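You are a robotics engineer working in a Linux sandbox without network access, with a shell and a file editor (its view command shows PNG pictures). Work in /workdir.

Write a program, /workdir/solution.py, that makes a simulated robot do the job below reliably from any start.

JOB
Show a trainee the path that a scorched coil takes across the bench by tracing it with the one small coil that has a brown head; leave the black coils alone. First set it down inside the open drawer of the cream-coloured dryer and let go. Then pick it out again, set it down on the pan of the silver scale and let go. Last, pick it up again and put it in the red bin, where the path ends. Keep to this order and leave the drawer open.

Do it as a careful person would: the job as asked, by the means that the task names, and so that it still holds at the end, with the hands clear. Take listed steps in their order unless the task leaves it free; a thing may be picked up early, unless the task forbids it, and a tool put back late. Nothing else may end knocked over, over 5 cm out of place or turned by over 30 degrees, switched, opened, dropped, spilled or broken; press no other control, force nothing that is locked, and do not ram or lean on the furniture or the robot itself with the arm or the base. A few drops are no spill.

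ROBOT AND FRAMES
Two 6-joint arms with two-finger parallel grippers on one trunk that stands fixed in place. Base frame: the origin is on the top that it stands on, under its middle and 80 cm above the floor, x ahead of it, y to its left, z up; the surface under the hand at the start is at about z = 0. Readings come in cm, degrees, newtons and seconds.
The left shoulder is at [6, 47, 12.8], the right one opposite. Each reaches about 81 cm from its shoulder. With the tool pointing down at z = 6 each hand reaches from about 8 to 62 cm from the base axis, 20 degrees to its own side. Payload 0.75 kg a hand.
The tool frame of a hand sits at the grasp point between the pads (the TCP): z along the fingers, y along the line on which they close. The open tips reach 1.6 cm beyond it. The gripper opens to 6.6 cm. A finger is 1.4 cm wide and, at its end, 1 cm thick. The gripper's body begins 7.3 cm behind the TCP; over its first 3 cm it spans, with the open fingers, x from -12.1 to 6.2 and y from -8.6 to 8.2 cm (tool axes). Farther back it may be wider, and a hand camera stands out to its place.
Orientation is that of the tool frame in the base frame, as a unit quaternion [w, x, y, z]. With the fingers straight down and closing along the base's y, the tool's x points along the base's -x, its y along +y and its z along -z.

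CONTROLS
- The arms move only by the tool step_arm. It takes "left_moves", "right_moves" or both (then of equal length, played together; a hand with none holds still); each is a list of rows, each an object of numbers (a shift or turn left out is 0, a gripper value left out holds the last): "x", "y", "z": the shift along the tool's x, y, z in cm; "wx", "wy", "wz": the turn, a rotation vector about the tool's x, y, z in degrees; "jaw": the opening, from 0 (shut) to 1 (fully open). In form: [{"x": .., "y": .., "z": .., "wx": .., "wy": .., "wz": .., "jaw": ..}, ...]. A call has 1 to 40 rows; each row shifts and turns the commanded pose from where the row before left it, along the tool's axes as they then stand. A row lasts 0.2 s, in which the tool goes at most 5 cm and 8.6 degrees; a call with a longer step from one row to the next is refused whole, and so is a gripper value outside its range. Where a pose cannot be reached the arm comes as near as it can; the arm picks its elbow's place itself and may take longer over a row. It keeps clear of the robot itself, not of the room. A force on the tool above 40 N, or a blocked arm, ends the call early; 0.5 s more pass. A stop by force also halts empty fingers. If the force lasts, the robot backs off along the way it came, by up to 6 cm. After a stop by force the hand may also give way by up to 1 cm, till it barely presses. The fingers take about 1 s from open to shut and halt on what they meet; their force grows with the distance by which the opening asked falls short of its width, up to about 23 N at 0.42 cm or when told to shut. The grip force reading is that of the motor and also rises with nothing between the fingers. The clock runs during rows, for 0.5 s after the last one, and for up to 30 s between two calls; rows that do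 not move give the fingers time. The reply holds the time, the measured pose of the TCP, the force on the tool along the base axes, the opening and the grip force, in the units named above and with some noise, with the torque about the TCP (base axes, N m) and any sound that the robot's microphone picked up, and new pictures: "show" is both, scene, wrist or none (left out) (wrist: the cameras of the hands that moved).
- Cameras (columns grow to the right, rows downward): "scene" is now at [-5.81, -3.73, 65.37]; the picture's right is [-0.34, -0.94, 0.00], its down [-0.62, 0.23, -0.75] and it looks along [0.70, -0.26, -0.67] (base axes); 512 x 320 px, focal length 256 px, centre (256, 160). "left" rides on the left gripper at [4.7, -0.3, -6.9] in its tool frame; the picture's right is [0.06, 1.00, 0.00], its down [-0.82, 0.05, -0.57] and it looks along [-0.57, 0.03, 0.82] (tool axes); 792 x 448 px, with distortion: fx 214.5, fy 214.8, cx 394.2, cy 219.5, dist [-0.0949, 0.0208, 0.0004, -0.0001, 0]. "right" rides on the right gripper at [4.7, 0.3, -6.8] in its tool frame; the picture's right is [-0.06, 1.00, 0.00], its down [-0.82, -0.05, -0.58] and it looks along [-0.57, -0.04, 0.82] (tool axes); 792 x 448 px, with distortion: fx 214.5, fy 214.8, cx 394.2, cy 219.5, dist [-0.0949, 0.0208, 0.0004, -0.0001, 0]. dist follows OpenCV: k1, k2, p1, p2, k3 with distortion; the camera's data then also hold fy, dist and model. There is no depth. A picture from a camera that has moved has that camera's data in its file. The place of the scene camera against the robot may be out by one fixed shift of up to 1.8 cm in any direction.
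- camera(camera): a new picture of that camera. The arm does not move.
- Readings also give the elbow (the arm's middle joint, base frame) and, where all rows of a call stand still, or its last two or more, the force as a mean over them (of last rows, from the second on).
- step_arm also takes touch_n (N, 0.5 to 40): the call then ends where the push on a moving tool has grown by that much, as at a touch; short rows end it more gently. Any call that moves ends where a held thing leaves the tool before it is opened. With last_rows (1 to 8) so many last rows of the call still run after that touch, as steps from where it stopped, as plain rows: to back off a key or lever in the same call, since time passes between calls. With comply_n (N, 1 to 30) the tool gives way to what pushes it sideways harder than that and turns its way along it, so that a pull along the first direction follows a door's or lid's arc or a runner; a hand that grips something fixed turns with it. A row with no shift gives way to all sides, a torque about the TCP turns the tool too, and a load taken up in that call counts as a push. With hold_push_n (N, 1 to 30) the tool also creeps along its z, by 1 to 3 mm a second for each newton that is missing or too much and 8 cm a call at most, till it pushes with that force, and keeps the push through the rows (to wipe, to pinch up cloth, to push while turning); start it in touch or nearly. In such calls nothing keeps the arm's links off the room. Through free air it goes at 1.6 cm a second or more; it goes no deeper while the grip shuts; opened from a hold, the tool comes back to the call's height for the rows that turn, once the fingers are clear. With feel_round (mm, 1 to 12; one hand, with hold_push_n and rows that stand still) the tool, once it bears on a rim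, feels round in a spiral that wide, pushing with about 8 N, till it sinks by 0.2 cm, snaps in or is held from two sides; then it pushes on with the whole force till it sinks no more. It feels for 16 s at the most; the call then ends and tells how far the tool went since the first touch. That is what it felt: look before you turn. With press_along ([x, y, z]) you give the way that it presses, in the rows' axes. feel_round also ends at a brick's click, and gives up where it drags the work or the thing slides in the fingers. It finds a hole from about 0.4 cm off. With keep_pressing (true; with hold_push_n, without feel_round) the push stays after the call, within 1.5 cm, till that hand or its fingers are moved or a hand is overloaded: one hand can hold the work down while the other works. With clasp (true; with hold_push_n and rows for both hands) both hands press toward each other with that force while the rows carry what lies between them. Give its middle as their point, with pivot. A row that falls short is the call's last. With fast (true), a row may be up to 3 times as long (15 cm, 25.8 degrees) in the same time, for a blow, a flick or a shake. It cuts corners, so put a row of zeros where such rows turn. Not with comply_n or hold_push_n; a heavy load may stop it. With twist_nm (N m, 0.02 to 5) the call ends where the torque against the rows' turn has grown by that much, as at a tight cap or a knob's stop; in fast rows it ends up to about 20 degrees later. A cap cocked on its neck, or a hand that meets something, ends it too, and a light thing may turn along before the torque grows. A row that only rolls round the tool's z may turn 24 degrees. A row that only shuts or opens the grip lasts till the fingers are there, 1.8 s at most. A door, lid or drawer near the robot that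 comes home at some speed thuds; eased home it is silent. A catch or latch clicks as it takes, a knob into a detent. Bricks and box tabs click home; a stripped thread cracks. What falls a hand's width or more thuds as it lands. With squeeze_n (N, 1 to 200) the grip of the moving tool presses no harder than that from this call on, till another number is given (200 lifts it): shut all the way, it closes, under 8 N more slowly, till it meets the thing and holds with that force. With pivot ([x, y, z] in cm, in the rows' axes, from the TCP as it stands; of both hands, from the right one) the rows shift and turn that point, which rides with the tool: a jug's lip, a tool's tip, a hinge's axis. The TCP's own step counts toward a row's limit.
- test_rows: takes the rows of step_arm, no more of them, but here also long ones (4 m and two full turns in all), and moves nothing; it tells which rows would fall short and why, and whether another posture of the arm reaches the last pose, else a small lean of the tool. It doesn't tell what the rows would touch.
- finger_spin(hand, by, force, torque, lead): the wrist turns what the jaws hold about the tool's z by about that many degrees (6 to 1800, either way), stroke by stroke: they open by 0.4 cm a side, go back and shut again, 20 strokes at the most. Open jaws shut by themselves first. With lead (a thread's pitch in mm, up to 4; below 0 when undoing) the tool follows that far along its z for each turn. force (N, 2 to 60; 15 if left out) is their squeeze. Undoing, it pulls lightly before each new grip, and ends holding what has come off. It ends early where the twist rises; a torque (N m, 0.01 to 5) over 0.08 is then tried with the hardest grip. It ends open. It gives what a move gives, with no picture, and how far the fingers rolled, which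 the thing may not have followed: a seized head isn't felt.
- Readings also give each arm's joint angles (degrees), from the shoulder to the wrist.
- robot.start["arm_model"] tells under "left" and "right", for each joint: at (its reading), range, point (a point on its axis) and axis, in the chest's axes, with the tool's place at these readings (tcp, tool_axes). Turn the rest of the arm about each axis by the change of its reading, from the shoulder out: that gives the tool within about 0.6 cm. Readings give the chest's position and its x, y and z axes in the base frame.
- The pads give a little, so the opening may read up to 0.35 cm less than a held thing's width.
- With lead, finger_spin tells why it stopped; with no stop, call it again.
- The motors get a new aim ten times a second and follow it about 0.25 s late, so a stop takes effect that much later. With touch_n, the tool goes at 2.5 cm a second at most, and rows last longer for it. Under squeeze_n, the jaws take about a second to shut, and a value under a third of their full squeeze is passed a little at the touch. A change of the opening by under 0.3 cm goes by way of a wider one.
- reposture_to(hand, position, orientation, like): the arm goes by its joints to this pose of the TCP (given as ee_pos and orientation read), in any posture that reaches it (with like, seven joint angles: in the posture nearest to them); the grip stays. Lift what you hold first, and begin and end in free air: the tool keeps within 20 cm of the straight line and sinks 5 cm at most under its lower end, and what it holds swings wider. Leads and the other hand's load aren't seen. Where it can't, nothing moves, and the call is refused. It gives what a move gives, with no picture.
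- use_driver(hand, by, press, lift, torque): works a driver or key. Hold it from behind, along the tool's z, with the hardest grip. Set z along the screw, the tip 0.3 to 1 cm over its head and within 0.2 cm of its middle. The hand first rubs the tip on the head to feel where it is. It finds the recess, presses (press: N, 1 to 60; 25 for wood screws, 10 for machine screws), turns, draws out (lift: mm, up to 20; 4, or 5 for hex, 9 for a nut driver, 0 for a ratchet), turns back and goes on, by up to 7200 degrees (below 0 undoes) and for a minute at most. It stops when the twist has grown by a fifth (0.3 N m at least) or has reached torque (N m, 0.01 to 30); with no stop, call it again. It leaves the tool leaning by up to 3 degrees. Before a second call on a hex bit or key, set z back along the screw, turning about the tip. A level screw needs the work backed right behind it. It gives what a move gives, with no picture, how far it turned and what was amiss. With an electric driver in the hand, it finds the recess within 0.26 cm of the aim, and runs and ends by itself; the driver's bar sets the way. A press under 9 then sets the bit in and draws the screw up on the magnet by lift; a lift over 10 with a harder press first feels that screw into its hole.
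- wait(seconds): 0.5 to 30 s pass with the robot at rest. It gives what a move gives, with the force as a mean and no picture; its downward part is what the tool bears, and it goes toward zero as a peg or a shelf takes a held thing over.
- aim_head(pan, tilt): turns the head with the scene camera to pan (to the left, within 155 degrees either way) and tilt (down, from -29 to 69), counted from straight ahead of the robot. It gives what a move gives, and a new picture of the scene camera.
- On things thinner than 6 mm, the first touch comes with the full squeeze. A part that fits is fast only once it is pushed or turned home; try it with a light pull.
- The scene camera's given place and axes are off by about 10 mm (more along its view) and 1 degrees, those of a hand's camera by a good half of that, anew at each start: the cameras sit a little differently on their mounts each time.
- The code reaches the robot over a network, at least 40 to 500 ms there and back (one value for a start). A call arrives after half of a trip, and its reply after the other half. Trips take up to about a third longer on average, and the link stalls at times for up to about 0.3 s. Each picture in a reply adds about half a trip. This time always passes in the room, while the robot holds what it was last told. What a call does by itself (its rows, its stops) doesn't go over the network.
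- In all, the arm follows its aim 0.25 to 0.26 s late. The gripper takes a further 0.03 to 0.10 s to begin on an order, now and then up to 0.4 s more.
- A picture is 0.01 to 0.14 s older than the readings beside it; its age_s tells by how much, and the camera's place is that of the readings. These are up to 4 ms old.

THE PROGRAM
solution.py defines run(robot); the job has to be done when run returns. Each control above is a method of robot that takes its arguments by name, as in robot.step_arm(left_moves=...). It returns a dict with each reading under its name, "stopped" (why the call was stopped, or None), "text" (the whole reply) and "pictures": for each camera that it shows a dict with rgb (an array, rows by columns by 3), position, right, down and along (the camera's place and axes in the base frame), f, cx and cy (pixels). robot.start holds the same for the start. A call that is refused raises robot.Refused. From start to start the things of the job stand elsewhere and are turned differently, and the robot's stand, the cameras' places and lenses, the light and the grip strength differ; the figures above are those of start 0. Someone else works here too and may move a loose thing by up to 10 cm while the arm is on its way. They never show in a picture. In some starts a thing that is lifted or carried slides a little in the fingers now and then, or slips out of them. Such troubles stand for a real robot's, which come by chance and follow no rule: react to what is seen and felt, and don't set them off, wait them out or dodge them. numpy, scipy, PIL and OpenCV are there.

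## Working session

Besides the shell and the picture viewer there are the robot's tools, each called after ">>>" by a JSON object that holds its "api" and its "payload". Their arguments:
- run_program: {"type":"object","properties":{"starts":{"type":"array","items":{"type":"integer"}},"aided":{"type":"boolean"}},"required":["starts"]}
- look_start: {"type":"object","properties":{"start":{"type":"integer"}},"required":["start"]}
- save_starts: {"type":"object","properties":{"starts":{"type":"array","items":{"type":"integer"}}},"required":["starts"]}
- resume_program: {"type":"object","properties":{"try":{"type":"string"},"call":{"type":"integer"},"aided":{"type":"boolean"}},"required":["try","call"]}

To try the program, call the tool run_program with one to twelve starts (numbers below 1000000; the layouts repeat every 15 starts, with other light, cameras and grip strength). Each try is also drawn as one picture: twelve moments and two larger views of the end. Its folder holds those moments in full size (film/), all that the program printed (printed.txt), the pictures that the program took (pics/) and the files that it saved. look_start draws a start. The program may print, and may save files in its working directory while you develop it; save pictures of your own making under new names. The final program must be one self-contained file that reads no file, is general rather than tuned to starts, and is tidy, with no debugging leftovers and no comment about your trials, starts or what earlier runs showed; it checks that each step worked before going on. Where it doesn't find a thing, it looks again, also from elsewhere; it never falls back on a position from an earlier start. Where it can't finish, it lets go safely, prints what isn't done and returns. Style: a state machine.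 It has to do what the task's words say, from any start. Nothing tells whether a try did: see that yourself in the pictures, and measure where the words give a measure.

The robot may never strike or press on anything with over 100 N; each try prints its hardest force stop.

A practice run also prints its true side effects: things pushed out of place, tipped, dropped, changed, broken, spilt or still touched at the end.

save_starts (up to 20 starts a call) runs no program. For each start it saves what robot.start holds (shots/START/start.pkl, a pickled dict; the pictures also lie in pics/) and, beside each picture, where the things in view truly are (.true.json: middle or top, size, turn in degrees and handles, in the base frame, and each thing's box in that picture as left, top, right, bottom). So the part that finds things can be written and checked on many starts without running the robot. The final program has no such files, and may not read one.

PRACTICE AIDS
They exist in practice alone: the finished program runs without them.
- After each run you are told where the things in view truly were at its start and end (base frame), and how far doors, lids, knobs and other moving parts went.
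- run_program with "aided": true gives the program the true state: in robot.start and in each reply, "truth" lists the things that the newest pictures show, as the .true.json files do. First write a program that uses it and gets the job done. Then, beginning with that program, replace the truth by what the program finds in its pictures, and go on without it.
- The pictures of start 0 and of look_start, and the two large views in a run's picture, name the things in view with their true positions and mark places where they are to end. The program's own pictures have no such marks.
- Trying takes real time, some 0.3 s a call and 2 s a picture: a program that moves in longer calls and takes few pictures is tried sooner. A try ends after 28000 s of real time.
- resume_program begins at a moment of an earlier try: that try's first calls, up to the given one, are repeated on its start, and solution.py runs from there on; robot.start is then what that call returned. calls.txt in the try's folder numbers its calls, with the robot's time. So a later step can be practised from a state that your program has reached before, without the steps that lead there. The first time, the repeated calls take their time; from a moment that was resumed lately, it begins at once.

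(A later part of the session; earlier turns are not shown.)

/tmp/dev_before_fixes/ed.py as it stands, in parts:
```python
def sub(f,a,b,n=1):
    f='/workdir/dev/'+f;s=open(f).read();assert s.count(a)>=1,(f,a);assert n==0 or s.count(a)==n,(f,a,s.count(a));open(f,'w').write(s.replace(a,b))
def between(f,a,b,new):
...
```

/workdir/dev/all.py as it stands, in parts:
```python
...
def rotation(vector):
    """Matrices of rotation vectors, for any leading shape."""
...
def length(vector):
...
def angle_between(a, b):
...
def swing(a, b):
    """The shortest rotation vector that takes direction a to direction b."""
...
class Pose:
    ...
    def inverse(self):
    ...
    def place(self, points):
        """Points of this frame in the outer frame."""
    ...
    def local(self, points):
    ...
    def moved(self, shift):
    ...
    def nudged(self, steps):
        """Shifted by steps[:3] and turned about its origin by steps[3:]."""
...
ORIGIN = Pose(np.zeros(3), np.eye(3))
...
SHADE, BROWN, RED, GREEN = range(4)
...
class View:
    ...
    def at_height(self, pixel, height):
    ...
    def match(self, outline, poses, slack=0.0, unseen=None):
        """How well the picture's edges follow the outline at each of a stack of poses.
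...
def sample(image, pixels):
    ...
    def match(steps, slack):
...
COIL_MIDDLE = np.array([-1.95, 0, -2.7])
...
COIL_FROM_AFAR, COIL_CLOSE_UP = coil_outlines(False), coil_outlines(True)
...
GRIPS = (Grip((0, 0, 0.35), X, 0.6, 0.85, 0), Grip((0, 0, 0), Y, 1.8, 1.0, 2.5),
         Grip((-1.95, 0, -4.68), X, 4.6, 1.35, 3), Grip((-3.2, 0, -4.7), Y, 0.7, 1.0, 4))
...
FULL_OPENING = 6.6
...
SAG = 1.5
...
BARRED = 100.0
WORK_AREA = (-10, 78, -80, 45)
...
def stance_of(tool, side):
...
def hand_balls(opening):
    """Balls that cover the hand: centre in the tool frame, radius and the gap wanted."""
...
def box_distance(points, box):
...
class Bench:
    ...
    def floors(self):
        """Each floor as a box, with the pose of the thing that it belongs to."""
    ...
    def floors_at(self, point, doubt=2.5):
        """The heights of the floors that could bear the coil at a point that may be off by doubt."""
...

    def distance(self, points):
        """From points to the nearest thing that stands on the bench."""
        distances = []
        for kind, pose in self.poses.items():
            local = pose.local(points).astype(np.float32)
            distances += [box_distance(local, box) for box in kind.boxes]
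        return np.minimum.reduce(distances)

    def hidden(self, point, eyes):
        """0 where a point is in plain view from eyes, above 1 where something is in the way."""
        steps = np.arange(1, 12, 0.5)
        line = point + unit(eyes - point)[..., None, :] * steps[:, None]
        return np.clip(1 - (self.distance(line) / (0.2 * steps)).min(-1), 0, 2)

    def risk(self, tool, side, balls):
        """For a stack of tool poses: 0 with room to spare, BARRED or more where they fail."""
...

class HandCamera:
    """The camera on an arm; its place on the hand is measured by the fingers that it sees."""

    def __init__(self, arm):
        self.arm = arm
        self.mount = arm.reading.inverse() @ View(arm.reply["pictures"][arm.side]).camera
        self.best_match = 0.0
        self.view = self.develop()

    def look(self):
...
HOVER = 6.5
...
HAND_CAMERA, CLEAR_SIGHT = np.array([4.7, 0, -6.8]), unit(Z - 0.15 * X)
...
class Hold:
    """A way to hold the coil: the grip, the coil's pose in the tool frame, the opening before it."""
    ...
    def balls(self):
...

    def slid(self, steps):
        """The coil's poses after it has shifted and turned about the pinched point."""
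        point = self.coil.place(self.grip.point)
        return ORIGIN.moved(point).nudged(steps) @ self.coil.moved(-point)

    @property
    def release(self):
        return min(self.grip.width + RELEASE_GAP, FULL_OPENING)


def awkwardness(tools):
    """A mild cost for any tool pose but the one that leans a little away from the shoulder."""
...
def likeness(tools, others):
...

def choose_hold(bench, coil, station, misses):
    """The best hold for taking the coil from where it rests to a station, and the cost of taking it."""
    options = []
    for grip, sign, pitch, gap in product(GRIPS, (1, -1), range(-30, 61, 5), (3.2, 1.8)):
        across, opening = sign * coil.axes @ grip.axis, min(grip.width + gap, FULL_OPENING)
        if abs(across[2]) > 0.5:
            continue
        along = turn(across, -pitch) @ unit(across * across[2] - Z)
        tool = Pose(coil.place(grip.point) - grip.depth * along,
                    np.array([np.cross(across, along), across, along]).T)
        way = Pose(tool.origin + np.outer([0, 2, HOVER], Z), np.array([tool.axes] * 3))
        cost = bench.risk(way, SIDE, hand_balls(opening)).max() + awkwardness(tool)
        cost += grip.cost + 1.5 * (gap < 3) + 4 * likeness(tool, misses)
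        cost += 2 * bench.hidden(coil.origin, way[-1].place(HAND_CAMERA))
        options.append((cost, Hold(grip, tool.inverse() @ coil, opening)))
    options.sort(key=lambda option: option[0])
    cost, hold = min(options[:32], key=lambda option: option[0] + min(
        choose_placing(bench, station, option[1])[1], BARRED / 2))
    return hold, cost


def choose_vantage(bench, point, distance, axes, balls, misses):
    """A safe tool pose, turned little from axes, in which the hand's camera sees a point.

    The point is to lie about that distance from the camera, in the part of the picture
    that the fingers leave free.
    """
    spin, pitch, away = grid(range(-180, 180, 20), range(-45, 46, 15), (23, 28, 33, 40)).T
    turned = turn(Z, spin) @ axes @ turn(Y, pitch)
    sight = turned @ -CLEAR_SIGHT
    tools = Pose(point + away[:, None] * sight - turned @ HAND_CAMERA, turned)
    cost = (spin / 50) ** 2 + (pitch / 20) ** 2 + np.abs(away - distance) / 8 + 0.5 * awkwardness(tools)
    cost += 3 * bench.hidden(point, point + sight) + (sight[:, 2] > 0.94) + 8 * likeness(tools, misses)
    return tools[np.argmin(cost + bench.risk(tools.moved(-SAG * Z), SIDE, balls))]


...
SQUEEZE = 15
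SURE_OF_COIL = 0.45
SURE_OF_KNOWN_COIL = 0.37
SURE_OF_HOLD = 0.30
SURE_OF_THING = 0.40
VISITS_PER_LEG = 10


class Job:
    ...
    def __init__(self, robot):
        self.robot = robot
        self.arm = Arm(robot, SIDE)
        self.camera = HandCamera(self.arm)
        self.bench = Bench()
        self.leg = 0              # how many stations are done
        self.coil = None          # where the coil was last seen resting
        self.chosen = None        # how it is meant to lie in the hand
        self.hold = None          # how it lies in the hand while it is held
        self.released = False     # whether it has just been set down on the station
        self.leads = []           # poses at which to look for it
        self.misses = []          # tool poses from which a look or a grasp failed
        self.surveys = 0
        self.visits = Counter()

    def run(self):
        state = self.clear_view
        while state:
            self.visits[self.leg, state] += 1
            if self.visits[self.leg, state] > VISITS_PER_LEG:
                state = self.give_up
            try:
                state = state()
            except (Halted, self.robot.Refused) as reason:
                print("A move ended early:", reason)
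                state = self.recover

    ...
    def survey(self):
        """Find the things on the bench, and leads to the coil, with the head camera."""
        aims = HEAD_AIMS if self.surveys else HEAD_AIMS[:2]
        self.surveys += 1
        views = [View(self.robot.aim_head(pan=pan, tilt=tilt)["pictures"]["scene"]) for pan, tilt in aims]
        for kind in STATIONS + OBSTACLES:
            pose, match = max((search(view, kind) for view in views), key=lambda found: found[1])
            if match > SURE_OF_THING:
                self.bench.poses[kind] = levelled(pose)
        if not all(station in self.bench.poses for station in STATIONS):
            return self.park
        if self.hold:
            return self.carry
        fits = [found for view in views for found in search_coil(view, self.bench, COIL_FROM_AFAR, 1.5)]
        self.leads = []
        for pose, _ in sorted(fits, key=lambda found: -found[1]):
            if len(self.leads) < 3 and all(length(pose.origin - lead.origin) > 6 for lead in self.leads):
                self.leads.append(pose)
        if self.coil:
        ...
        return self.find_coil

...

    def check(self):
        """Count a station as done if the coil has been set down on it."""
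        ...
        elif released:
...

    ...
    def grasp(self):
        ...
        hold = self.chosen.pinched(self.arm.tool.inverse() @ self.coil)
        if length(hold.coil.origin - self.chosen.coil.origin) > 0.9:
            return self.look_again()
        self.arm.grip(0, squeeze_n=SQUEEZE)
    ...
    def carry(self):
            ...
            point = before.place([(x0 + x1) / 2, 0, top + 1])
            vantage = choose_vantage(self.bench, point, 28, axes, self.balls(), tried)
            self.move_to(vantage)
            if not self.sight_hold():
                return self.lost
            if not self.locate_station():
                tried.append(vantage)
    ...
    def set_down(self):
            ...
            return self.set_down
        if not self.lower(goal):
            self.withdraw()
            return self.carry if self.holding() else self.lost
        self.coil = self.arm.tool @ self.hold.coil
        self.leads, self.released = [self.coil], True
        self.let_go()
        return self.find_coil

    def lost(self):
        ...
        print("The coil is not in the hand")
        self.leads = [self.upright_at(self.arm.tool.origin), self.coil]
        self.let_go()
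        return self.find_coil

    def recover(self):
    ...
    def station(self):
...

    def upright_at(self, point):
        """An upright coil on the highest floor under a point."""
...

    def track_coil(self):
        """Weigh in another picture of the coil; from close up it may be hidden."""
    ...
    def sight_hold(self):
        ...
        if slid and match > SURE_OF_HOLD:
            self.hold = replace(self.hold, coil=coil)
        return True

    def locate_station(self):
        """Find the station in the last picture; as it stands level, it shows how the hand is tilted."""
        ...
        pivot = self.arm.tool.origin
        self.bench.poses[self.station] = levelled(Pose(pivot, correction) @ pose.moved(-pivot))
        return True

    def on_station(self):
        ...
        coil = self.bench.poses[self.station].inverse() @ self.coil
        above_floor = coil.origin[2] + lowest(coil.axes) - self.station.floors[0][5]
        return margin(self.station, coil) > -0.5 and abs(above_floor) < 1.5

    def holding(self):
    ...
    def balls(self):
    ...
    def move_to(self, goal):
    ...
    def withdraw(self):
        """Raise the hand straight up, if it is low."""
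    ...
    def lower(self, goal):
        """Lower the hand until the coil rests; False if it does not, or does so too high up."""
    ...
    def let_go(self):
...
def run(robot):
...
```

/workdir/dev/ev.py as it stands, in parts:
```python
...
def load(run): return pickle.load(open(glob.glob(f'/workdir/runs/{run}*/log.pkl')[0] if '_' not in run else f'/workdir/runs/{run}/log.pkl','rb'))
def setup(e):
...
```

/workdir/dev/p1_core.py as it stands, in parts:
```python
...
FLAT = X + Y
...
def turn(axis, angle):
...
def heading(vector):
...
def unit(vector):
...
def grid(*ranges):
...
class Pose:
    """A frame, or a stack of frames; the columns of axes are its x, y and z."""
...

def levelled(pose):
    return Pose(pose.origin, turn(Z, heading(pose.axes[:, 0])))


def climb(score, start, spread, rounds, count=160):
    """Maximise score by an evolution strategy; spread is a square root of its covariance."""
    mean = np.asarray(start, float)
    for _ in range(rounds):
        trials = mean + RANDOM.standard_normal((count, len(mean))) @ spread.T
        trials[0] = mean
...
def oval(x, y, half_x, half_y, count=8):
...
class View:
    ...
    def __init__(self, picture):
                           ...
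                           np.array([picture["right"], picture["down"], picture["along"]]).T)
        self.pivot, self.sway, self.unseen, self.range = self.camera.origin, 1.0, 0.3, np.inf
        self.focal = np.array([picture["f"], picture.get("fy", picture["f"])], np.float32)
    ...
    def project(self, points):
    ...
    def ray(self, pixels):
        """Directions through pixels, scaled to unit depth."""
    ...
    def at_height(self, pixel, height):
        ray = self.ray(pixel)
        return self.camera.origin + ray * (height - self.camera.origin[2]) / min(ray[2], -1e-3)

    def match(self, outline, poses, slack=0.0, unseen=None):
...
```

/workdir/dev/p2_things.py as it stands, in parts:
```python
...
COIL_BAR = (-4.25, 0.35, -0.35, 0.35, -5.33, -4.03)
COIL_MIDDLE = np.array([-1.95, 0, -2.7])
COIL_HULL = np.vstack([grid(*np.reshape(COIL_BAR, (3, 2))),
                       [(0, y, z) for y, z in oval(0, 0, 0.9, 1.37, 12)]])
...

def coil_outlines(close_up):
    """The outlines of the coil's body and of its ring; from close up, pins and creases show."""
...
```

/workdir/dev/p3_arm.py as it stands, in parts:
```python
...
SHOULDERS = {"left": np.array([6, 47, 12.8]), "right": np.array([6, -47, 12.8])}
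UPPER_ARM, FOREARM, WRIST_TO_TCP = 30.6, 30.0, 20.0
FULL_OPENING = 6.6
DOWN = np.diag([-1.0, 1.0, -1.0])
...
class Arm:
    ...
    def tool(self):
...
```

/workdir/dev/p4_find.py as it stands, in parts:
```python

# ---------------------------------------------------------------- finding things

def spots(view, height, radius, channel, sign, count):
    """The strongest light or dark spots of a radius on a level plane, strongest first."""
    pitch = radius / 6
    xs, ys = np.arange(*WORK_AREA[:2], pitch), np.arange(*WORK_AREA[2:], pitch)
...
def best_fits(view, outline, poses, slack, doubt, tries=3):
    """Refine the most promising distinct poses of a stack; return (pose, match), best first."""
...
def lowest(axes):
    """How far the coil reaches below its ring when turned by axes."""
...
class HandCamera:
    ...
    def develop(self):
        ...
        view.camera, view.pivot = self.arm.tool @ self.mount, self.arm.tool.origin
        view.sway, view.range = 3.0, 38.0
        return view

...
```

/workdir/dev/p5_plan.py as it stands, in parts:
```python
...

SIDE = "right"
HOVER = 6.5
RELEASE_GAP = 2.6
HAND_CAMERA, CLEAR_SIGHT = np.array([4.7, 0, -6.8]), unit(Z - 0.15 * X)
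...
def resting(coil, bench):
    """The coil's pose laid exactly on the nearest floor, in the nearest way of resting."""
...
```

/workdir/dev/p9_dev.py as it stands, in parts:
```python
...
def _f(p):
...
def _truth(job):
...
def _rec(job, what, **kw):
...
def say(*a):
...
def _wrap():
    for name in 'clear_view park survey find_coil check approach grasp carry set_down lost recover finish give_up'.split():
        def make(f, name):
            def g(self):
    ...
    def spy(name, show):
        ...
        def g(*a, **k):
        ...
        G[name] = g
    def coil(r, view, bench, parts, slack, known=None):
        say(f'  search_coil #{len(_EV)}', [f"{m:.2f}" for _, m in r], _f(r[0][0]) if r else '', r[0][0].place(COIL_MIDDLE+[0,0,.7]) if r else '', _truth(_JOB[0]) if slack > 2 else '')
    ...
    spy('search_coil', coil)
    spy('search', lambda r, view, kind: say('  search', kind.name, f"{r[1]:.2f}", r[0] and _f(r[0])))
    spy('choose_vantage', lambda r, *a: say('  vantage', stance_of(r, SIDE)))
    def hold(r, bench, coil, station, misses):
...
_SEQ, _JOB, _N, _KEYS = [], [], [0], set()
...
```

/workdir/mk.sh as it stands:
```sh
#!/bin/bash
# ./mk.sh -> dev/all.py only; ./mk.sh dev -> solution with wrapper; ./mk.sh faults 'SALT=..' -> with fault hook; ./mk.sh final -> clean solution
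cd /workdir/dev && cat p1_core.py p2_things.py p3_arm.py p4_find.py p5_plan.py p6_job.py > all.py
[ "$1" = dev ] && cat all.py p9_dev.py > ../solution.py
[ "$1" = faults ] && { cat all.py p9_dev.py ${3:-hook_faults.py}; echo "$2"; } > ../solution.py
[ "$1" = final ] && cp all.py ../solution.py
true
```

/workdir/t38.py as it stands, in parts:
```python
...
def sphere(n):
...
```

```bash
cd /workdir && cp -r dev dev_bak_013 && cat dev/ed.py && cat > e1.py <<'EOF'
from ed import *
import os; os.chdir('/workdir/dev')
# ---- core
sub('p1_core.py','''def levelled(pose):
    return Pose(pose.origin, turn(Z, heading(pose.axes[:, 0])))
''','''def levelled(pose):
    return Pose(pose.origin * FLAT, turn(Z, heading(pose.axes[:, 0])))


def directions(count):
    """Unit vectors spread evenly over the sphere."""
    steps = np.arange(count) + 0.5
    return turn(Z, 137.508 * steps) @ turn(Y, np.degrees(np.arccos(1 - 2 * steps / count))) @ Z
''')
sub('p1_core.py','''        return self.camera.origin + ray * (height - self.camera.origin[2]) / min(ray[2], -1e-3)
''','''        return self.camera.origin + np.multiply.outer(height - self.camera.origin[2], ray / min(ray[2], -1e-3))

    def cover(self, points):
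        """Mark what lies behind a convex body, given by its corners, as hidden."""
        cv2.fillConvexPoly(self.clear, cv2.convexHull(np.int32(self.project(points))), 0)
''')
# ---- things
between('p2_things.py','COIL_HULL = ','def coil_outlines','''BAR_CORNERS = grid(*np.reshape(COIL_BAR, (3, 2)))
COIL_HULL = np.vstack([BAR_CORNERS, (-3.9, 0, -1.2), *((0, y, z) for y, z in oval(0, 0, 0.9, 1.37, 12))])
COIL_BALLS = np.array([(x, 0, -4.7, 0.7, 2.5) for x in (-3.7, -0.2)])
# The ways in which it rests, by the direction that points down: upright, on either side,
# on end and upside down. After a fall it may also lean on something in any other way.
COIL_RESTS = unit(np.array([-Z, Y - 0.1 * Z, -Y - 0.1 * Z, X, Z - 0.7 * X]))
REST_COSTS = np.array([0, 1.5, 1.5, 10, 14])
COIL_LEANS = directions(110)


''')
EOF
PYTHONPATH=dev python e1.py && sed -n '/^COIL_BAR/,/^def coil_outlines/p' dev/p2_things.py
```

```text
def sub(f,a,b,n=1):
    f='/workdir/dev/'+f;s=open(f).read();assert s.count(a)>=1,(f,a);assert n==0 or s.count(a)==n,(f,a,s.count(a));open(f,'w').write(s.replace(a,b))
def between(f,a,b,new):
    f='/workdir/dev/'+f;s=open(f).read();i=s.index(a);j=s.index(b,i) if b else len(s);open(f,'w').write(s[:i]+new+s[j:])
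COIL_BAR = (-4.25, 0.35, -0.35, 0.35, -5.33, -4.03)
COIL_MIDDLE = np.array([-1.95, 0, -2.7])
BAR_CORNERS = grid(*np.reshape(COIL_BAR, (3, 2)))
COIL_HULL = np.vstack([BAR_CORNERS, (-3.9, 0, -1.2), *((0, y, z) for y, z in oval(0, 0, 0.9, 1.37, 12))])
COIL_BALLS = np.array([(x, 0, -4.7, 0.7, 2.5) for x in (-3.7, -0.2)])
# The ways in which it rests, by the direction that points down: upright, on either side,
# on end and upside down. After a fall it may also lean on something in any other way.
COIL_RESTS = unit(np.array([-Z, Y - 0.1 * Z, -Y - 0.1 * Z, X, Z - 0.7 * X]))
REST_COSTS = np.array([0, 1.5, 1.5, 10, 14])
COIL_LEANS = directions(110)


def coil_outlines(close_up):
```

```bash
cd /workdir && cat > e2.py <<'EOF'
from ed import *
between('p4_find.py','def search_coil(','def search_held','''def resting(coil, bench):
    """The coil's pose laid on the nearest floor, and exactly in a way of resting if it nearly is."""
    rest = COIL_RESTS[np.argmin(COIL_RESTS @ coil.axes[2])]
    axes = rotation(swing(coil.axes @ rest, -Z)) @ coil.axes if unrest(coil) < 15 else coil.axes
    foot = coil.origin[2] + lowest(coil.axes)
    floor = min(bench.floors_at(coil.place(COIL_MIDDLE)), key=lambda height: abs(height - foot), default=0)
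    return Pose(coil.origin * FLAT + (floor - lowest(axes)) * Z, axes)


def unrest(coil):
    """The angle by which the coil is off the nearest way of resting."""
    return angle_between(COIL_RESTS, -coil.axes[2]).min()


def oddness(coil, bench):
    """A handicap for a pose in which the coil leans, floats or is sunk in a floor."""
    afloat = abs(coil.origin[2] - resting(coil, bench).origin[2])
    return 0.06 * np.clip((unrest(coil) - 8) / 12, 0, 1) + 0.04 * max(afloat - 0.8, 0)


def coil_guesses(view, bench, downs):
    """Poses of the coil on a floor, with one of some directions down and its ring at a brown patch."""
    brown = cv2.GaussianBlur(view.channels[BROWN], (0, 0), 0.7) * view.clear
    axes = rotation(swing(downs, -Z))
    for level, floor in product((0.12, 0.24, 0.36), {floor[5] for floor, _ in bench.floors()}):
        _, _, stats, centres = cv2.connectedComponentsWithStats(np.uint8(brown > level))
        for area, pixel in zip(stats[1:, cv2.CC_STAT_AREA], centres[1:]):
            rings = view.at_height(pixel, floor - lowest(axes))
            size = area * (view.camera.local(rings)[:, 2] / view.focal[0]) ** 2
            apt = (0.3 < size) & (size < 9) & (length(rings - view.camera.origin) < view.range)
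            if area > 2 and apt.any() and floor in bench.floors_at(rings[apt].mean(0), 3.5):
                yield from (Pose(rings[apt], turn(Z, yaw) @ axes[apt]) for yaw in range(0, 360, 10))


def search_coil(view, bench, parts, slack, downs, play=1.5, known=None):
    """Fit the coil, with one of some directions down to within play; return (pose, merit) pairs."""
    guesses = [*coil_guesses(view, bench, downs), *([known[None]] if known else [])]
    if not guesses:
        return []
    poses = Pose(np.vstack([g.origin for g in guesses]), np.vstack([g.axes for g in guesses]))
    fits = best_fits(view, np.vstack(parts), poses, slack, (0.4, 0.4, 0.6, play, play, 5), tries=4)
    return [(pose, match - oddness(pose, bench)) for pose, match in fits
            if min(view.match(part, pose[None], unseen=0.1) for part in parts) > 0.25]


''')
between('p5_plan.py','def resting(','def margin','')
EOF
PYTHONPATH=dev python e2.py && ./mk.sh && cat t35.py && cat > t39.py <<'EOF'
# tumbled search on all 013 events against truth
import sys;sys.path.insert(0,'dev')
from ev import *
from multiprocessing import Pool
def both(v,B,known):
    f=[x for d,p in ((COIL_RESTS,2),(COIL_LEANS,6)) for x in search_coil(v,B,COIL_CLOSE_UP,4.5,d,p,known)]
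    return sorted(f,key=lambda x:-x[1])
def job(run):
    out=[]
    for i,e in enumerate(load(run)['events']):
        if e['what']!='coil': continue
        T=[t for t in e['reply'].get('truth',[]) if t['name']=='coil part' and t['centre'][1]<30 and t['centre'][2]<25]
        if not T or (T[0].get('tilt',0)<5 and i%4): continue
        if run.endswith('129') and i>38: continue
        arm,cam,v,B,rgb=setup(e);B.poses={k:levelled(p) for k,p in B.poses.items()};t0=time.time()
        r=both(v,B,None);T=T[0]
        s=f"{run[-3:]} #{i} {T['centre']} y{T['yaw']:.0f} t{T.get('tilt')} old {max([f[2] for f in e['fits']]+[0]):.2f} {time.time()-t0:.0f}s:"
        for p,m in r[:2]: s+=f" | {m:.2f} d {length(p.place([-1.95,0,-2])-T['centre']):.1f} y{heading(p.axes[:,0]):.0f} t{angle_between(p.axes[:,2],Z):.0f}"
        out.append(s)
    return out
if __name__=='__main__':
    with Pool(2) as P:
        for o in P.imap(job,sys.argv[1:]): print('\n'.join(o),flush=True)
EOF
OMP_NUM_THREADS=1 timeout 570 python t39.py 013_start120 013_start121 013_start125 013_start127 > o39.txt; cat o39.txt
```

```text
import sys;sys.path.insert(0,'dev')
from ev import *
from multiprocessing import Pool
cv2.setNumThreads(1)
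def job(run):
    E=load(run)['events'];out=[]
    for i,e in enumerate(E):
        if e['what']=='held' or (e['what']=='coil' and i and E[i-1]['what']=='coil' and i%3): continue
        arm,cam,v,B,rgb=setup(e)
        if e['what']=='coil' and e['fits']: p=Pose(*e['fits'][0][:2])
        elif E[i-1]['what']=='held': p=arm.tool@Pose(*E[i-1]['fit'][:2])
        else: continue
        c=v.project(p.origin);r=v.focal[0]*2.3/v.camera.local(p.origin)[2]
        m=np.ones(v.clear.shape,np.uint8);cv2.circle(m,tuple(np.int32(c).tolist()),int(r),0,-1)
        v.channels[BROWN]=v.channels[BROWN]*m;v.slopes[BROWN]=v.slopes[BROWN]*m[...,None].astype(np.float32)
        f=search_coil(v,B,COIL_CLOSE_UP,4.5)
        f=[x for x in f if length(x[0].origin-v.camera.origin)<38]
        if f: out.append((round(f[0][1],2),run,i,f[0][0].origin.round().tolist(),round(length(f[0][0].origin-v.camera.origin))))
        else: out.append((0,run,i,0))
    return out
if __name__=='__main__':
    R=sum(Pool(2).map(job,[f.split('/')[1] for f in sorted(glob.glob('runs/010*/log.pkl'))],1),[])
    R.sort(reverse=True);print(len(R))
    for r in R[:14]: print(r)
120 #0 [29.2, -22.0, 3.4] y73 t0 old 0.52 7s: | 0.54 d 0.3 y71 t1 | 0.52 d 0.4 y71 t1
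120 #4 [29.2, -22.0, 3.4] y73 t0 old 0.59 9s: | 0.59 d 0.2 y71 t1 | 0.59 d 0.3 y71 t2
120 #12 [35.5, -49.0, 6.4] y90 t0 old 0.65 14s: | 0.65 d 0.1 y88 t1 | 0.65 d 0.1 y88 t1
120 #15 [35.9, -42.7, 5.3] y-90 t90 old 0.61 19s: | 0.62 d 0.6 y163 t89 | 0.60 d 0.4 y-71 t91
120 #16 [35.9, -42.7, 5.3] y-90 t90 old 0.49 9s: | 0.49 d 0.9 y125 t88 | 0.42 d 4.4 y127 t88
120 #17 [35.9, -42.7, 5.3] y-90 t90 old 0.43 18s: | 0.47 d 0.5 y152 t89 | 0.39 d 6.4 y-5 t58
120 #18 [35.9, -42.7, 5.3] y-90 t90 old 0.47 22s: | 0.37 d 3.9 y85 t69 | 0.36 d 9.2 y-96 t148
120 #19 [35.9, -42.7, 5.3] y-90 t90 old 0.00 12s: | 0.32 d 5.7 y73 t87
120 #26 [61.5, -25.7, 4.1] y180 t90 old 0.00 8s:
120 #27 [61.5, -25.7, 4.1] y180 t90 old 0.59 12s: | 0.59 d 0.8 y80 t90 | 0.54 d 0.4 y-26 t89
120 #29 [61.5, -25.7, 4.1] y180 t90 old 0.00 7s:
120 #30 [61.5, -25.7, 4.1] y180 t90 old 0.00 7s:
120 #31 [61.5, -25.7, 4.1] y180 t90 old 0.49 10s: | 0.49 d 0.6 y-155 t90
120 #32 [61.5, -25.7, 4.1] y180 t90 old 0.00 8s: | 0.45 d 0.7 y145 t91 | 0.40 d 27.6 y-10 t78
120 #33 [61.5, -25.7, 4.1] y180 t90 old 0.45 7s: | 0.46 d 1.1 y92 t90 | 0.45 d 1.1 y-133 t90
120 #34 [61.5, -25.7, 4.1] y180 t90 old 0.44 8s: | 0.29 d 34.5 y-84 t77
120 #35 [61.5, -25.7, 4.1] y180 t90 old 0.46 8s: | 0.41 d 27.7 y-5 t75 | 0.28 d 32.6 y-169 t104
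120 #36 [61.5, -25.7, 4.1] y180 t90 old 0.44 8s: | 0.45 d 29.5 y103 t92 | 0.45 d 28.2 y-20 t76
120 #37 [61.5, -25.7, 4.1] y180 t90 old 0.44 7s: | 0.43 d 29.7 y109 t86 | 0.42 d 26.9 y-12 t71
120 #38 [47.8, -0.4, 1.1] y-155 t84 old 0.29 6s: | 0.29 d 15.7 y-1 t85
120 #39 [47.8, -0.4, 1.1] y-155 t84 old 0.42 13s: | 0.43 d 1.6 y-156 t78 | 0.41 d 1.4 y-154 t70
120 #40 [47.8, -0.4, 1.1] y-155 t84 old 0.00 6s:
120 #41 [47.8, -0.4, 1.1] y-155 t84 old 0.00 10s: | -0.14 d 56.9 y-144 t96
120 #42 [47.8, -0.4, 1.1] y-155 t84 old 0.00 1s:
120 #43 [47.8, -0.4, 1.1] y-155 t84 old 0.00 1s:
120 #44 [47.8, -0.4, 1.1] y-155 t84 old 0.47 18s: | 0.47 d 0.7 y-155 t83 | 0.47 d 1.1 y-155 t83
121 #0 [1.7, -31.0, 3.4] y66 t0 old 0.00 5s: | 0.31 d 28.4 y163 t32 | 0.30 d 29.2 y-41 t48
121 #4 [1.7, -31.0, 3.4] y66 t0 old 0.65 4s: | 0.65 d 1.3 y66 t5 | 0.65 d 1.3 y65 t4
121 #8 [28.6, -56.1, 6.4] y-88 t0 old 0.49 8s: | 0.50 d 2.9 y-90 t10 | 0.47 d 0.6 y-86 t13
121 #20 [35.0, -49.0, 6.4] y-150 t0 old 0.67 4s: | 0.67 d 0.7 y-150 t1 | 0.67 d 0.7 y-150 t1
121 #28 [33.8, -25.8, 5.2] y-60 t0 old 0.63 16s: | 0.63 d 0.6 y-60 t1 | 0.63 d 0.6 y-59 t1
121 #31 [37.0, -32.2, 2.5] y-172 t84 old 0.61 12s: | 0.61 d 0.9 y-171 t85 | 0.61 d 1.3 y-170 t89
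121 #32 [37.0, -32.2, 2.5] y-172 t84 old 0.49 11s: | 0.50 d 0.9 y-171 t81 | 0.49 d 1.1 y-171 t81
121 #33 [37.0, -32.2, 2.5] y-172 t84 old 0.51 12s: | 0.50 d 1.3 y-171 t84 | 0.50 d 1.2 y-171 t85
121 #34 [37.0, -32.2, 2.5] y-172 t84 old 0.47 11s: | 0.52 d 1.2 y-172 t85 | 0.49 d 1.0 y-170 t83
121 #35 [37.0, -32.2, 2.5] y-172 t84 old 0.48 9s: | 0.49 d 1.2 y-171 t84 | 0.48 d 4.7 y-173 t77
121 #42 [21.6, -6.6, 1.1] y-45 t84 old 0.53 10s: | 0.54 d 1.2 y-44 t80 | 0.53 d 1.3 y-45 t82
125 #0 [21.5, -35.3, 3.4] y46 t0 old 0.40 8s: | 0.53 d 2.1 y43 t6 | 0.40 d 1.9 y46 t1
125 #4 [21.5, -35.3, 3.4] y46 t0 old 0.57 6s: | 0.57 d 2.0 y46 t5 | 0.57 d 2.1 y45 t5
125 #12 [35.2, -54.5, 6.4] y89 t0 old 0.58 13s: | 0.58 d 0.3 y87 t1 | 0.58 d 0.3 y87 t1
125 #16 [39.3, -34.5, 3.4] y127 t0 old 0.54 6s: | 0.55 d 1.1 y122 t1 | 0.54 d 1.1 y124 t1
125 #20 [39.3, -34.5, 3.4] y127 t0 old 0.66 11s: | 0.66 d 0.5 y124 t0 | 0.66 d 0.5 y124 t0
125 #28 [42.7, -20.9, 5.2] y135 t0 old 0.59 7s: | 0.59 d 0.6 y134 t1 | 0.59 d 0.9 y133 t1
125 #32 [26.3, -9.1, 3.4] y-180 t0 old 0.59 5s: | 0.60 d 0.8 y178 t2 | 0.60 d 0.8 y177 t2
127 #0 [7.4, -22.2, 3.4] y150 t0 old 0.54 5s: | 0.54 d 2.0 y152 t1 | 0.53 d 2.0 y151 t1
127 #4 [7.4, -22.2, 3.4] y150 t0 old 0.62 5s: | 0.62 d 1.0 y153 t0 | 0.62 d 1.0 y153 t0
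127 #5 [10.7, -20.6, 0.7] y-115 t84 old 0.56 5s: | 0.56 d 0.9 y-113 t81 | 0.56 d 1.1 y-114 t79
127 #6 [10.7, -20.6, 0.7] y-115 t84 old 0.60 5s: | 0.63 d 0.5 y-113 t83 | 0.62 d 0.4 y-113 t83
127 #7 [10.7, -20.6, 0.7] y-115 t84 old 0.64 4s: | 0.65 d 0.3 y-113 t83 | 0.64 d 0.3 y-112 t75
127 #8 [10.7, -20.6, 0.7] y-115 t84 old 0.64 5s: | 0.65 d 0.3 y-113 t82 | 0.63 d 0.2 y-113 t76
127 #9 [10.7, -20.6, 0.7] y-115 t84 old 0.67 4s: | 0.67 d 0.3 y-114 t82 | 0.65 d 0.2 y-113 t82
127 #16 [38.0, -49.0, 6.4] y-44 t0 old 0.67 8s: | 0.67 d 0.3 y-42 t1 | 0.66 d 0.3 y-42 t1
127 #28 [41.3, -17.2, 5.2] y-60 t0 old 0.56 9s: | 0.56 d 1.1 y-57 t2 | 0.56 d 1.0 y-56 t2
127 #32 [41.3, -17.2, 5.2] y-60 t0 old 0.54 16s: | 0.54 d 0.5 y-58 t1 | 0.54 d 0.5 y-58 t1
127 #34 [25.0, -11.5, 0.7] y-176 t84 old 0.52 9s: | 0.52 d 0.5 y-176 t81 | 0.49 d 0.9 y-177 t81
127 #35 [25.0, -11.5, 0.7] y-176 t84 old 0.59 5s: | 0.59 d 1.0 y-174 t84 | 0.55 d 1.3 y-174 t88
127 #36 [25.0, -11.5, 0.7] y-176 t84 old 0.62 5s: | 0.62 d 0.8 y-174 t83 | 0.62 d 0.8 y-175 t82
127 #37 [25.0, -11.5, 0.7] y-176 t84 old 0.60 5s: | 0.60 d 0.8 y-175 t82 | 0.60 d 0.8 y-175 t83
127 #38 [25.0, -11.5, 0.7] y-176 t84 old 0.62 5s: | 0.62 d 0.8 y-175 t83 | 0.62 d 0.8 y-175 t83
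```

```bash
cd /workdir && cat > e3.py <<'EOF'
from ed import *
between('p4_find.py','def coil_guesses(','def search_held','''def coil_guesses(view, bench, downs, centre, radius):
    """Poses of the coil on a floor, with one of some directions down and its ring at a brown patch."""
    brown = cv2.GaussianBlur(view.channels[BROWN], (0, 0), 0.7) * view.clear
    axes = rotation(swing(downs, -Z))
    for level, floor in product((0.12, 0.24, 0.36), {floor[5] for floor, _ in bench.floors()}):
        _, _, stats, centres = cv2.connectedComponentsWithStats(np.uint8(brown > level))
        for area, pixel in zip(stats[1:, cv2.CC_STAT_AREA], centres[1:]):
            rings = view.at_height(pixel, floor - lowest(axes))
            size = area * (view.camera.local(rings)[:, 2] / view.focal[0]) ** 2
            apt = (0.3 < size) & (size < 9) & (length((rings - centre) * FLAT) < radius)
            if area > 2 and apt.any() and floor in bench.floors_at(rings[apt].mean(0), 3.5):
                yield from (Pose(rings[apt], turn(Z, yaw) @ axes[apt]) for yaw in range(0, 360, 10))


def fit_coil(view, bench, parts, guesses, slack, play):
    """Refine the best guesses, tilting them by about play; return (pose, merit) pairs."""
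    if not guesses:
        return []
    poses = Pose(np.vstack([g.origin for g in guesses]), np.vstack([g.axes for g in guesses]))
    fits = best_fits(view, np.vstack(parts), poses, slack, (0.4, 0.4, 0.6, play, play, 5), tries=4)
    return [(pose, match - oddness(pose, bench)) for pose, match in fits
            if min(view.match(part, pose[None], unseen=0.1) for part in parts) > 0.25]


def search_coil(views, bench, tumbled):
    """Poses within the arm's reach, likeliest first, at which views from afar seem to show the coil."""
    downs = COIL_RESTS if tumbled else COIL_RESTS[:3]
    fits = [found for view in views for found in fit_coil(
        view, bench, COIL_FROM_AFAR, list(coil_guesses(view, bench, downs, SHOULDERS[SIDE], REACH)), 1.5, 1.5)]
    poses = []
    for pose, _ in sorted(fits, key=lambda found: -found[1]):
        if all(length(pose.origin - other.origin) > 6 for other in poses):
            poses.append(pose)
    return poses


def search_coil_near(view, bench, tumbled, lead):
    """The likeliest pose of the coil in a close view of the place round a lead, and its merit."""
    fits = [(None, 0.0)]
    for downs, play in [(COIL_RESTS, 2), (COIL_LEANS, 6)] if tumbled else [(COIL_RESTS[:3], 1.5)]:
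        guesses = [lead[None], *coil_guesses(view, bench, downs, lead.origin, SEARCH_RADIUS)]
        fits += fit_coil(view, bench, COIL_CLOSE_UP, guesses, 4.5, play)
    return max(fits, key=lambda found: found[1])


''')
sub('p4_find.py','''# ---------------------------------------------------------------- finding things
''','''# ---------------------------------------------------------------- finding things

SEARCH_RADIUS = 15

''')
sub('p4_find.py',"        view.sway, view.range = 3.0, 38.0\n","        view.sway = 3.0\n")
sub('p1_core.py',"self.pivot, self.sway, self.unseen, self.range = self.camera.origin, 1.0, 0.3, np.inf","self.pivot, self.sway, self.unseen = self.camera.origin, 1.0, 0.3")
sub('p3_arm.py','''UPPER_ARM, FOREARM, WRIST_TO_TCP = 30.6, 30.0, 20.0
''','''SIDE = "right"
UPPER_ARM, FOREARM, WRIST_TO_TCP, REACH = 30.6, 30.0, 20.0, 76
''')
sub('p5_plan.py','SIDE = "right"\n','')
EOF
PYTHONPATH=dev python e3.py && ./mk.sh && cat > t40.py <<'EOF'
# false positives with the ring masked, near search
import sys;sys.path.insert(0,'dev')
from ev import *
from multiprocessing import Pool
cv2.setNumThreads(1)
def job(run):
    E=load(run)['events'];out=[];rng=np.random.default_rng(1)
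    for i,e in enumerate(E):
        if e['what']=='held' or (e['what']=='coil' and i and E[i-1]['what']=='coil' and i%4): continue
        arm,cam,v,B,rgb=setup(e);B.poses={k:levelled(p) for k,p in B.poses.items()}
        if e['what']=='coil' and e['fits']: p=Pose(*e['fits'][0][:2])
        elif E[i-1]['what']=='held': p=arm.tool@Pose(*E[i-1]['fit'][:2])
        else: continue
        c=v.project(p.origin);r=v.focal[0]*2.3/v.camera.local(p.origin)[2]
        m=np.ones(v.clear.shape,np.uint8);cv2.circle(m,tuple(np.int32(c).tolist()),int(r),0,-1)
        v.channels[BROWN]=v.channels[BROWN]*m;v.slopes[BROWN]=v.slopes[BROWN]*m[...,None].astype(np.float32)
        ray=v.camera.axes@[0,-.5,1];aim=v.camera.origin+ray*(3-v.camera.origin[2])/ray[2]
        lead=Pose(aim*FLAT+5.3*Z+rng.uniform(-4,4,3)*FLAT,turn(Z,rng.uniform(0,360)))
        f=search_coil_near(v,B,True,lead);g=search_coil_near(v,B,False,lead)
        out.append((round(float(f[1]),2),round(float(g[1]),2),run,i,f[0] and f[0].origin.round().tolist()))
    return out
if __name__=='__main__':
    R=sum(Pool(2).map(job,[f.split('/')[1] for f in sorted(glob.glob('runs/012*/log.pkl'))],1),[])
    R.sort(reverse=True);print(len(R))
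    for r in R[:14]: print(r)
    print(sorted([r[1] for r in R])[-10:])
EOF
time OMP_NUM_THREADS=1 timeout 570 python t40.py
```

```text
real	9m30.015s
user	0m0.777s
sys	0m0.110s
```

```bash
cd /workdir && pkill -f t40.py; uptime; cat > t41.py <<'EOF'
import sys;sys.path.insert(0,'dev')
from ev import *
import cProfile,pstats
E=load('013_start124')['events'];e=E[27]
arm,cam,v,B,rgb=setup(e);B.poses={k:levelled(p) for k,p in B.poses.items()}
lead=Pose(np.array([30,-24,8.]),np.eye(3))
pr=cProfile.Profile();pr.enable()
f=search_coil_near(v,B,True,lead)
pr.disable();print(f);pstats.Stats(pr).sort_stats('cumtime').print_stats(14)
EOF
python t41.py | cut -c1-150
```

```text
 11:34:55 up  4:35,  0 users,  load average: 1.43, 1.88, 1.78
(Pose(origin=array([ 27.5, -23. ,   6.6]), axes=array([[-1. ,  0.1, -0.2],
       [-0.2, -0.6,  0.8],
       [-0.1,  0.8,  0.6]])), np.float64(0.5793434443927392))
         131118 function calls in 6.805 seconds

   Ordered by: cumulative time
   List reduced from 159 to 14 due to restriction <14>

   ncalls  tottime  percall  cumtime  percall filename:lineno(function)
        1    0.001    0.001    6.805    6.805 /workdir/dev/all.py:811(search_coil_near)
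        2    0.000    0.000    6.323    3.161 /workdir/dev/all.py:789(fit_coil)
        2    0.029    0.015    6.296    3.148 /workdir/dev/all.py:714(best_fits)
      267    3.003    0.011    6.149    0.023 /workdir/dev/all.py:250(match)
        8    0.001    0.000    2.481    0.310 /workdir/dev/all.py:292(fit)
       24    0.035    0.001    2.470    0.103 /workdir/dev/all.py:122(climb)
      232    0.006    0.000    2.396    0.010 /workdir/dev/all.py:303(match)
      224    0.004    0.000    2.395    0.011 /workdir/dev/all.py:308(<lambda>)
     2133    0.010    0.000    1.258    0.001 /workdir/dev/all.py:288(sample)
      534    0.925    0.002    0.978    0.002 /workdir/dev/all.py:225(pixel)
     2133    0.708    0.000    0.708    0.000 {remap}
     1774    0.702    0.000    0.707    0.000 /workdir/dev/all.py:88(place)
     2133    0.540    0.000    0.540    0.000 {built-in method numpy.ascontiguousarray}
      866    0.050    0.000    0.481    0.001 /workdir/dev/all.py:775(coil_guesses)
```

```bash
cd /workdir && cp dev/all.py /tmp/all_t40.py && (OMP_NUM_THREADS=1 nohup python t40.py > o40.txt 2>&1 &) ; sleep 3; cat > e4.py <<'EOF'
from ed import *
# ---- bench
sub('p3_arm.py','''    def distance(self, points):''','''    def floor_under(self, point):
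        """The point of the topmost floor at the same place as a point."""
        return point * FLAT + max(self.floors_at(point, 0), default=0) * Z

    def distance(self, points):''')
sub('p3_arm.py','''    def hidden(self, point, eyes):
        """0 where a point is in plain view from eyes, above 1 where something is in the way."""
        steps = np.arange(1, 12, 0.5)
        line = point + unit(eyes - point)[..., None, :] * steps[:, None]
''','''    def hidden(self, points, eyes):
        """0 where points are in plain view from eyes, above 1 where something is in the way."""
        steps = np.arange(1, 12, 0.5)
        line = points[..., None, :] + unit(eyes - points)[..., None, :] * steps[:, None]
''')
# ---- find
sub('p4_find.py','''class HandCamera:''','''class Odds:
    """How likely the coil is to lie at each place, if it has left the one where it was expected."""

    def __init__(self, bench, expected):
        self.bench = bench
        places = grid(np.arange(*WORK_AREA[:2], 2.5), np.arange(*WORK_AREA[2:], 2.5), [0])
        places = places[length((places - SHOULDERS[SIDE]) * FLAT) < REACH]
        self.places = np.array([bench.floor_under(place) + 1.5 * Z for place in places])
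        self.odds = (np.exp(-self.away(expected) / 7) + 0.002) * (bench.distance(self.places) > 0)

    def away(self, point):
        return length((self.places - point) * FLAT)

    def next_place(self):
        """The place most worth a look; it counts for less from now on."""
        around = np.array([self.odds[self.away(place) < 8].sum() for place in self.places])
        place = self.places[np.argmax(self.odds * around)]
        self.odds[self.away(place) < 4] *= 0.4
        return place

    def rule_out(self, view, centre):
        """Lower the odds of the places round a centre that a view shows to be empty."""
        shown = sample(view.clear, view.project(self.places[None]))[0] * (self.away(centre) < SEARCH_RADIUS - 3)
        self.odds *= 1 - 0.8 * shown * np.clip(1 - self.bench.hidden(self.places, view.camera.origin), 0, 1)


class HandCamera:''')
# ---- plan
between('p5_plan.py','def choose_hold(','    options.sort','''def choose_hold(bench, coil, station, misses):
    """The best hold for taking the coil from where it rests to a station, and the cost of taking it."""
    options = []
    for grip, sign, pitch, gap in product(GRIPS, (1, -1), range(-30, 61, 5), (3.2, 1.8)):
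        axis, opening = sign * coil.axes @ grip.axis, min(grip.width + gap, FULL_OPENING)
        if abs(axis[2]) > 0.8:
            continue
        across = unit(unit(axis * FLAT) + np.clip(axis[2], -0.45, 0.45) * Z)
        along = turn(across, -pitch) @ unit(across * across[2] - Z)
        tool = Pose(coil.place(grip.point) - grip.depth * along,
                    np.array([np.cross(across, along), across, along]).T)
        way = Pose(tool.origin + np.outer([0, 2, HOVER], Z), np.array([tool.axes] * 3))
        cost = bench.risk(way, SIDE, hand_balls(opening)).max() + awkwardness(tool)
        cost += grip.cost + angle_between(axis, across) / 5 + 1.5 * (gap < 3) + 4 * likeness(tool, misses)
        eye = way[-1].place(HAND_CAMERA)
        behind_bar = box_distance(np.outer(range(2, 8), unit(coil.local(eye))), COIL_BAR).min() < 1.5
        cost += 2 * bench.hidden(coil.origin, eye) + 5 * behind_bar
        options.append((cost, Hold(grip, tool.inverse() @ coil, opening)))
''')
sub('p5_plan.py','''    """A safe tool pose, turned little from axes, in which the hand's camera sees a point.
''','''    """A safe tool pose, turned little from axes, in which the hand's camera sees a point, or None.
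''')
sub('p5_plan.py','''    return tools[np.argmin(cost + bench.risk(tools.moved(-SAG * Z), SIDE, balls))]''','''    cost += bench.risk(tools.moved(-SAG * Z), SIDE, balls)
    return tools[np.argmin(cost)] if cost.min() < BARRED else None''')
# ---- job
sub('p6_job.py','''SURE_OF_COIL = 0.45
SURE_OF_KNOWN_COIL = 0.37
''','''SURE_OF_COIL = 0.38
''')
sub('p6_job.py','''VISITS_PER_LEG = 10
''','''LEADS_PER_SURVEY = 3
LOOKS_PER_COMBING = 7
PARKS_PER_LEG = 4
VISITS_PER_LEG = 10
''')
sub('p6_job.py','''        self.leads = []           # poses at which to look for it
        self.misses = []          # tool poses from which a look or a grasp failed
''','''        self.tumbled = False      # whether it may have fallen into an unusual pose
        self.leads = []           # poses at which to look for it
        self.odds = None          # where else to look for it
        self.vain_looks = []      # tool poses from which it was not seen
        self.misses = []          # tool poses from which a grasp failed
        self.rise = 0.0           # how much too high the station seems to stand, as the hand sags
''')
sub('p6_job.py','''            if self.visits[self.leg, state] > VISITS_PER_LEG:
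''','''            if self.visits[self.leg, state] > (PARKS_PER_LEG if state == self.park else VISITS_PER_LEG):
''')
between('p6_job.py','        fits = [found for view in views for found in search_coil(','    def check(','''        self.leads = search_coil(views, self.bench, self.tumbled)[:LEADS_PER_SURVEY]
        if not self.odds:
            self.odds = Odds(self.bench, self.leads[0].origin if self.leads else self.arm.tool.origin)
        return self.find_coil

    def find_coil(self):
        """Follow the leads with the hand's camera until it sees the coil."""
        while self.leads:
            lead = resting(self.leads.pop(0), self.bench)
            hold, _ = choose_hold(self.bench, lead, self.station, [])
            if self.look_at(lead, self.arm.tool.axes if self.released else (lead @ hold.coil.inverse()).axes):
                return self.check
        return self.comb

    def comb(self):
        """Look wherever the coil may have gone, at the likeliest places first."""
        self.tumbled = True
        for _ in range(LOOKS_PER_COMBING):
            lead = ORIGIN.moved(self.odds.next_place() - COIL_MIDDLE)
            if self.look_at(lead, self.arm.tool.axes):
                return self.check
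        return self.park

''')
sub('p6_job.py','''        if length(hold.coil.origin - self.chosen.coil.origin) > 0.9:
''','''        if length(hold.pinch - self.chosen.pinch) > 0.9:
''')
sub('p5_plan.py','''    def slid(self, steps):
        """The coil's poses after it has shifted and turned about the pinched point."""
        point = self.coil.place(self.grip.point)
        return ORIGIN.moved(point).nudged(steps) @ self.coil.moved(-point)

''','''    def slid(self, steps):
        """The coil's poses after it has shifted and turned about the pinched point."""
        return ORIGIN.moved(self.pinch).nudged(steps) @ self.coil.moved(-self.pinch)

    @property
    def pinch(self):
        return self.coil.place(self.grip.point)

''')
sub('p6_job.py','''            vantage = choose_vantage(self.bench, point, 28, axes, self.balls(), tried)
            self.move_to(vantage)
''','''            vantage = choose_vantage(self.bench, point, 28, axes, self.balls(), tried)
            if not vantage:
                break
            self.move_to(vantage)
''')
sub('p6_job.py','''        if not self.lower(goal):
            self.withdraw()
            return self.carry if self.holding() else self.lost
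        self.coil = self.arm.tool @ self.hold.coil
        self.leads, self.released = [self.coil], True
        self.let_go()
        return self.find_coil
''','''        if not self.lower(goal.moved(self.rise * Z)):
            self.withdraw()
            return self.carry if self.holding() else self.lost
        self.coil, self.released = self.arm.tool @ self.hold.coil, True
        self.let_go()
        return self.seek(self.coil.origin, self.coil)
''')
sub('p6_job.py','''        self.leads = [self.upright_at(self.arm.tool.origin), self.coil]
        self.let_go()
        return self.find_coil
''','''        self.let_go()
        return self.seek(self.arm.tool.origin)
''')
between('p6_job.py','    def upright_at(','    def track_coil','''    def seek(self, point, *leads):
        """Begin a search for the coil round a point."""
        self.leads, self.odds, self.vain_looks = list(leads), Odds(self.bench, point), []
        return self.find_coil

    def look_again(self):
        """Give up this try at the coil and look at it from farther off."""
        self.misses.append(self.arm.tool)
        self.withdraw()
        return self.seek(self.coil.origin, self.coil)

    def look_at(self, lead, axes):
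        """Bring the hand's camera to a lead, if that is safe; True if it sees the coil near there."""
        vantage = choose_vantage(self.bench, lead.place(COIL_MIDDLE), 23, axes, self.balls(), self.vain_looks)
        if not vantage:
            return False
        self.move_to(vantage)
        if self.sight_coil(lead):
            return True
        self.vain_looks.append(vantage)
        self.odds.rule_out(self.camera.view, lead.origin)
        return False

    def sight_coil(self, lead):
        """Take a picture; True if it shows the coil resting near a lead."""
        self.camera.look()
        pose, merit = search_coil_near(self.camera.view, self.bench, self.tumbled, lead)
        if merit > SURE_OF_COIL:
            self.coil = pose
        return merit > SURE_OF_COIL

''')
sub('p6_job.py','''            self.hold = replace(self.hold, coil=coil)
        return True
''','''            self.hold = replace(self.hold, coil=coil)
        self.camera.view.cover((self.arm.tool @ self.hold.coil).place(BAR_CORNERS))
        return True
''')
sub('p6_job.py','''        self.bench.poses[self.station] = levelled(Pose(pivot, correction) @ pose.moved(-pivot))
''','''        pose = Pose(pivot, correction) @ pose.moved(-pivot)
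        self.bench.poses[self.station], self.rise = levelled(pose), pose.origin[2]
''')
sub('p6_job.py','''lowest(coil.axes) - self.station.floors[0][5]
''','''lowest(coil.axes) - self.station.floors[0][5] - self.rise
''')
# ---- dev wrapper
sub('p9_dev.py',"'clear_view park survey find_coil check","'clear_view park survey find_coil comb check")
between('p9_dev.py','    def coil(r, view','    spy(\'search\',','''    def coil(r, view, bench, tumbled, lead):
        say(f'  search_coil #{len(_EV)} {r[1]:.2f}', _f(r[0]) if r[0] else '', r[0].place(COIL_MIDDLE+[0,0,.7]) if r[0] else '', 'T' * tumbled, _truth(_JOB[0]))
        _rec(_JOB[0], 'coil', known=(lead.origin, lead.axes), fits=[(r[0].origin, r[0].axes, r[1])] if r[0] else [])
    spy('search_coil_near', coil)
    spy('search_coil', lambda r, *a: say('  leads', [_f(p) for p in r]))
''')
sub('p9_dev.py',"spy('choose_vantage', lambda r, *a: say('  vantage', stance_of(r, SIDE)))","spy('choose_vantage', lambda r, b, p, *a: say('  vantage', r and stance_of(r, SIDE), 'on', p))")
EOF
PYTHONPATH=dev python e4.py && grep -n "floor_under\|upright_at" dev/p*.py; cat t16.py
```

```text
dev/p3_arm.py:99:    def floor_under(self, point):
dev/p4_find.py:143:        self.places = np.array([bench.floor_under(place) + 1.5 * Z for place in places])
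import sys,time;sys.path.insert(0,'dev')
from data import *
from dims import tp
from all import *
np.set_printoptions(precision=0)
for s in range(14):
    S=pickle.load(open(f'shots/{s}/start.pkl','rb'))
    T=None
    for k,(st,_) in surveys().items():
        if k%15==s: T=st['truth']
    B=Bench();B.poses.update(zip(STATIONS,[tp(T,'dryer drawer tray',90),tp(T,'parts scale pan',90),tp(T,'reject bin')]))
    coil=tp(T,'coil part')
    if coil is None or None in B.poses.values(): print(s,'missing');continue
    coil=coil@Pose(np.array([1.95,0,5.33]),np.eye(3))
    for st in STATIONS:
        t0=time.time();h,c=choose_hold(B,resting(coil,B),st,[]);p,c2=choose_placing(B,st,h)
        g=coil@h.coil.inverse();coil=B.poses[st]@p;pl=coil@h.coil.inverse()
        v=choose_vantage(B,B.poses[st].origin+(st.floors[0][5]+1)*Z,28,pl.axes,h.balls(),[])
        t1=time.time();r=B.route(g.moved(4*Z),v,SIDE,h.balls(),True)
        print(s,st.name[:5],h.grip.width,f'{h.opening:.1f} {c:.1f}',stance_of(g,SIDE),f'-> {c2:.1f}',stance_of(pl,SIDE),'van',stance_of(v,SIDE),'top',r[:,2].max().round(),r[2:4,1],f'{t1-t0:.1f} {time.time()-t1:.1f}')
```

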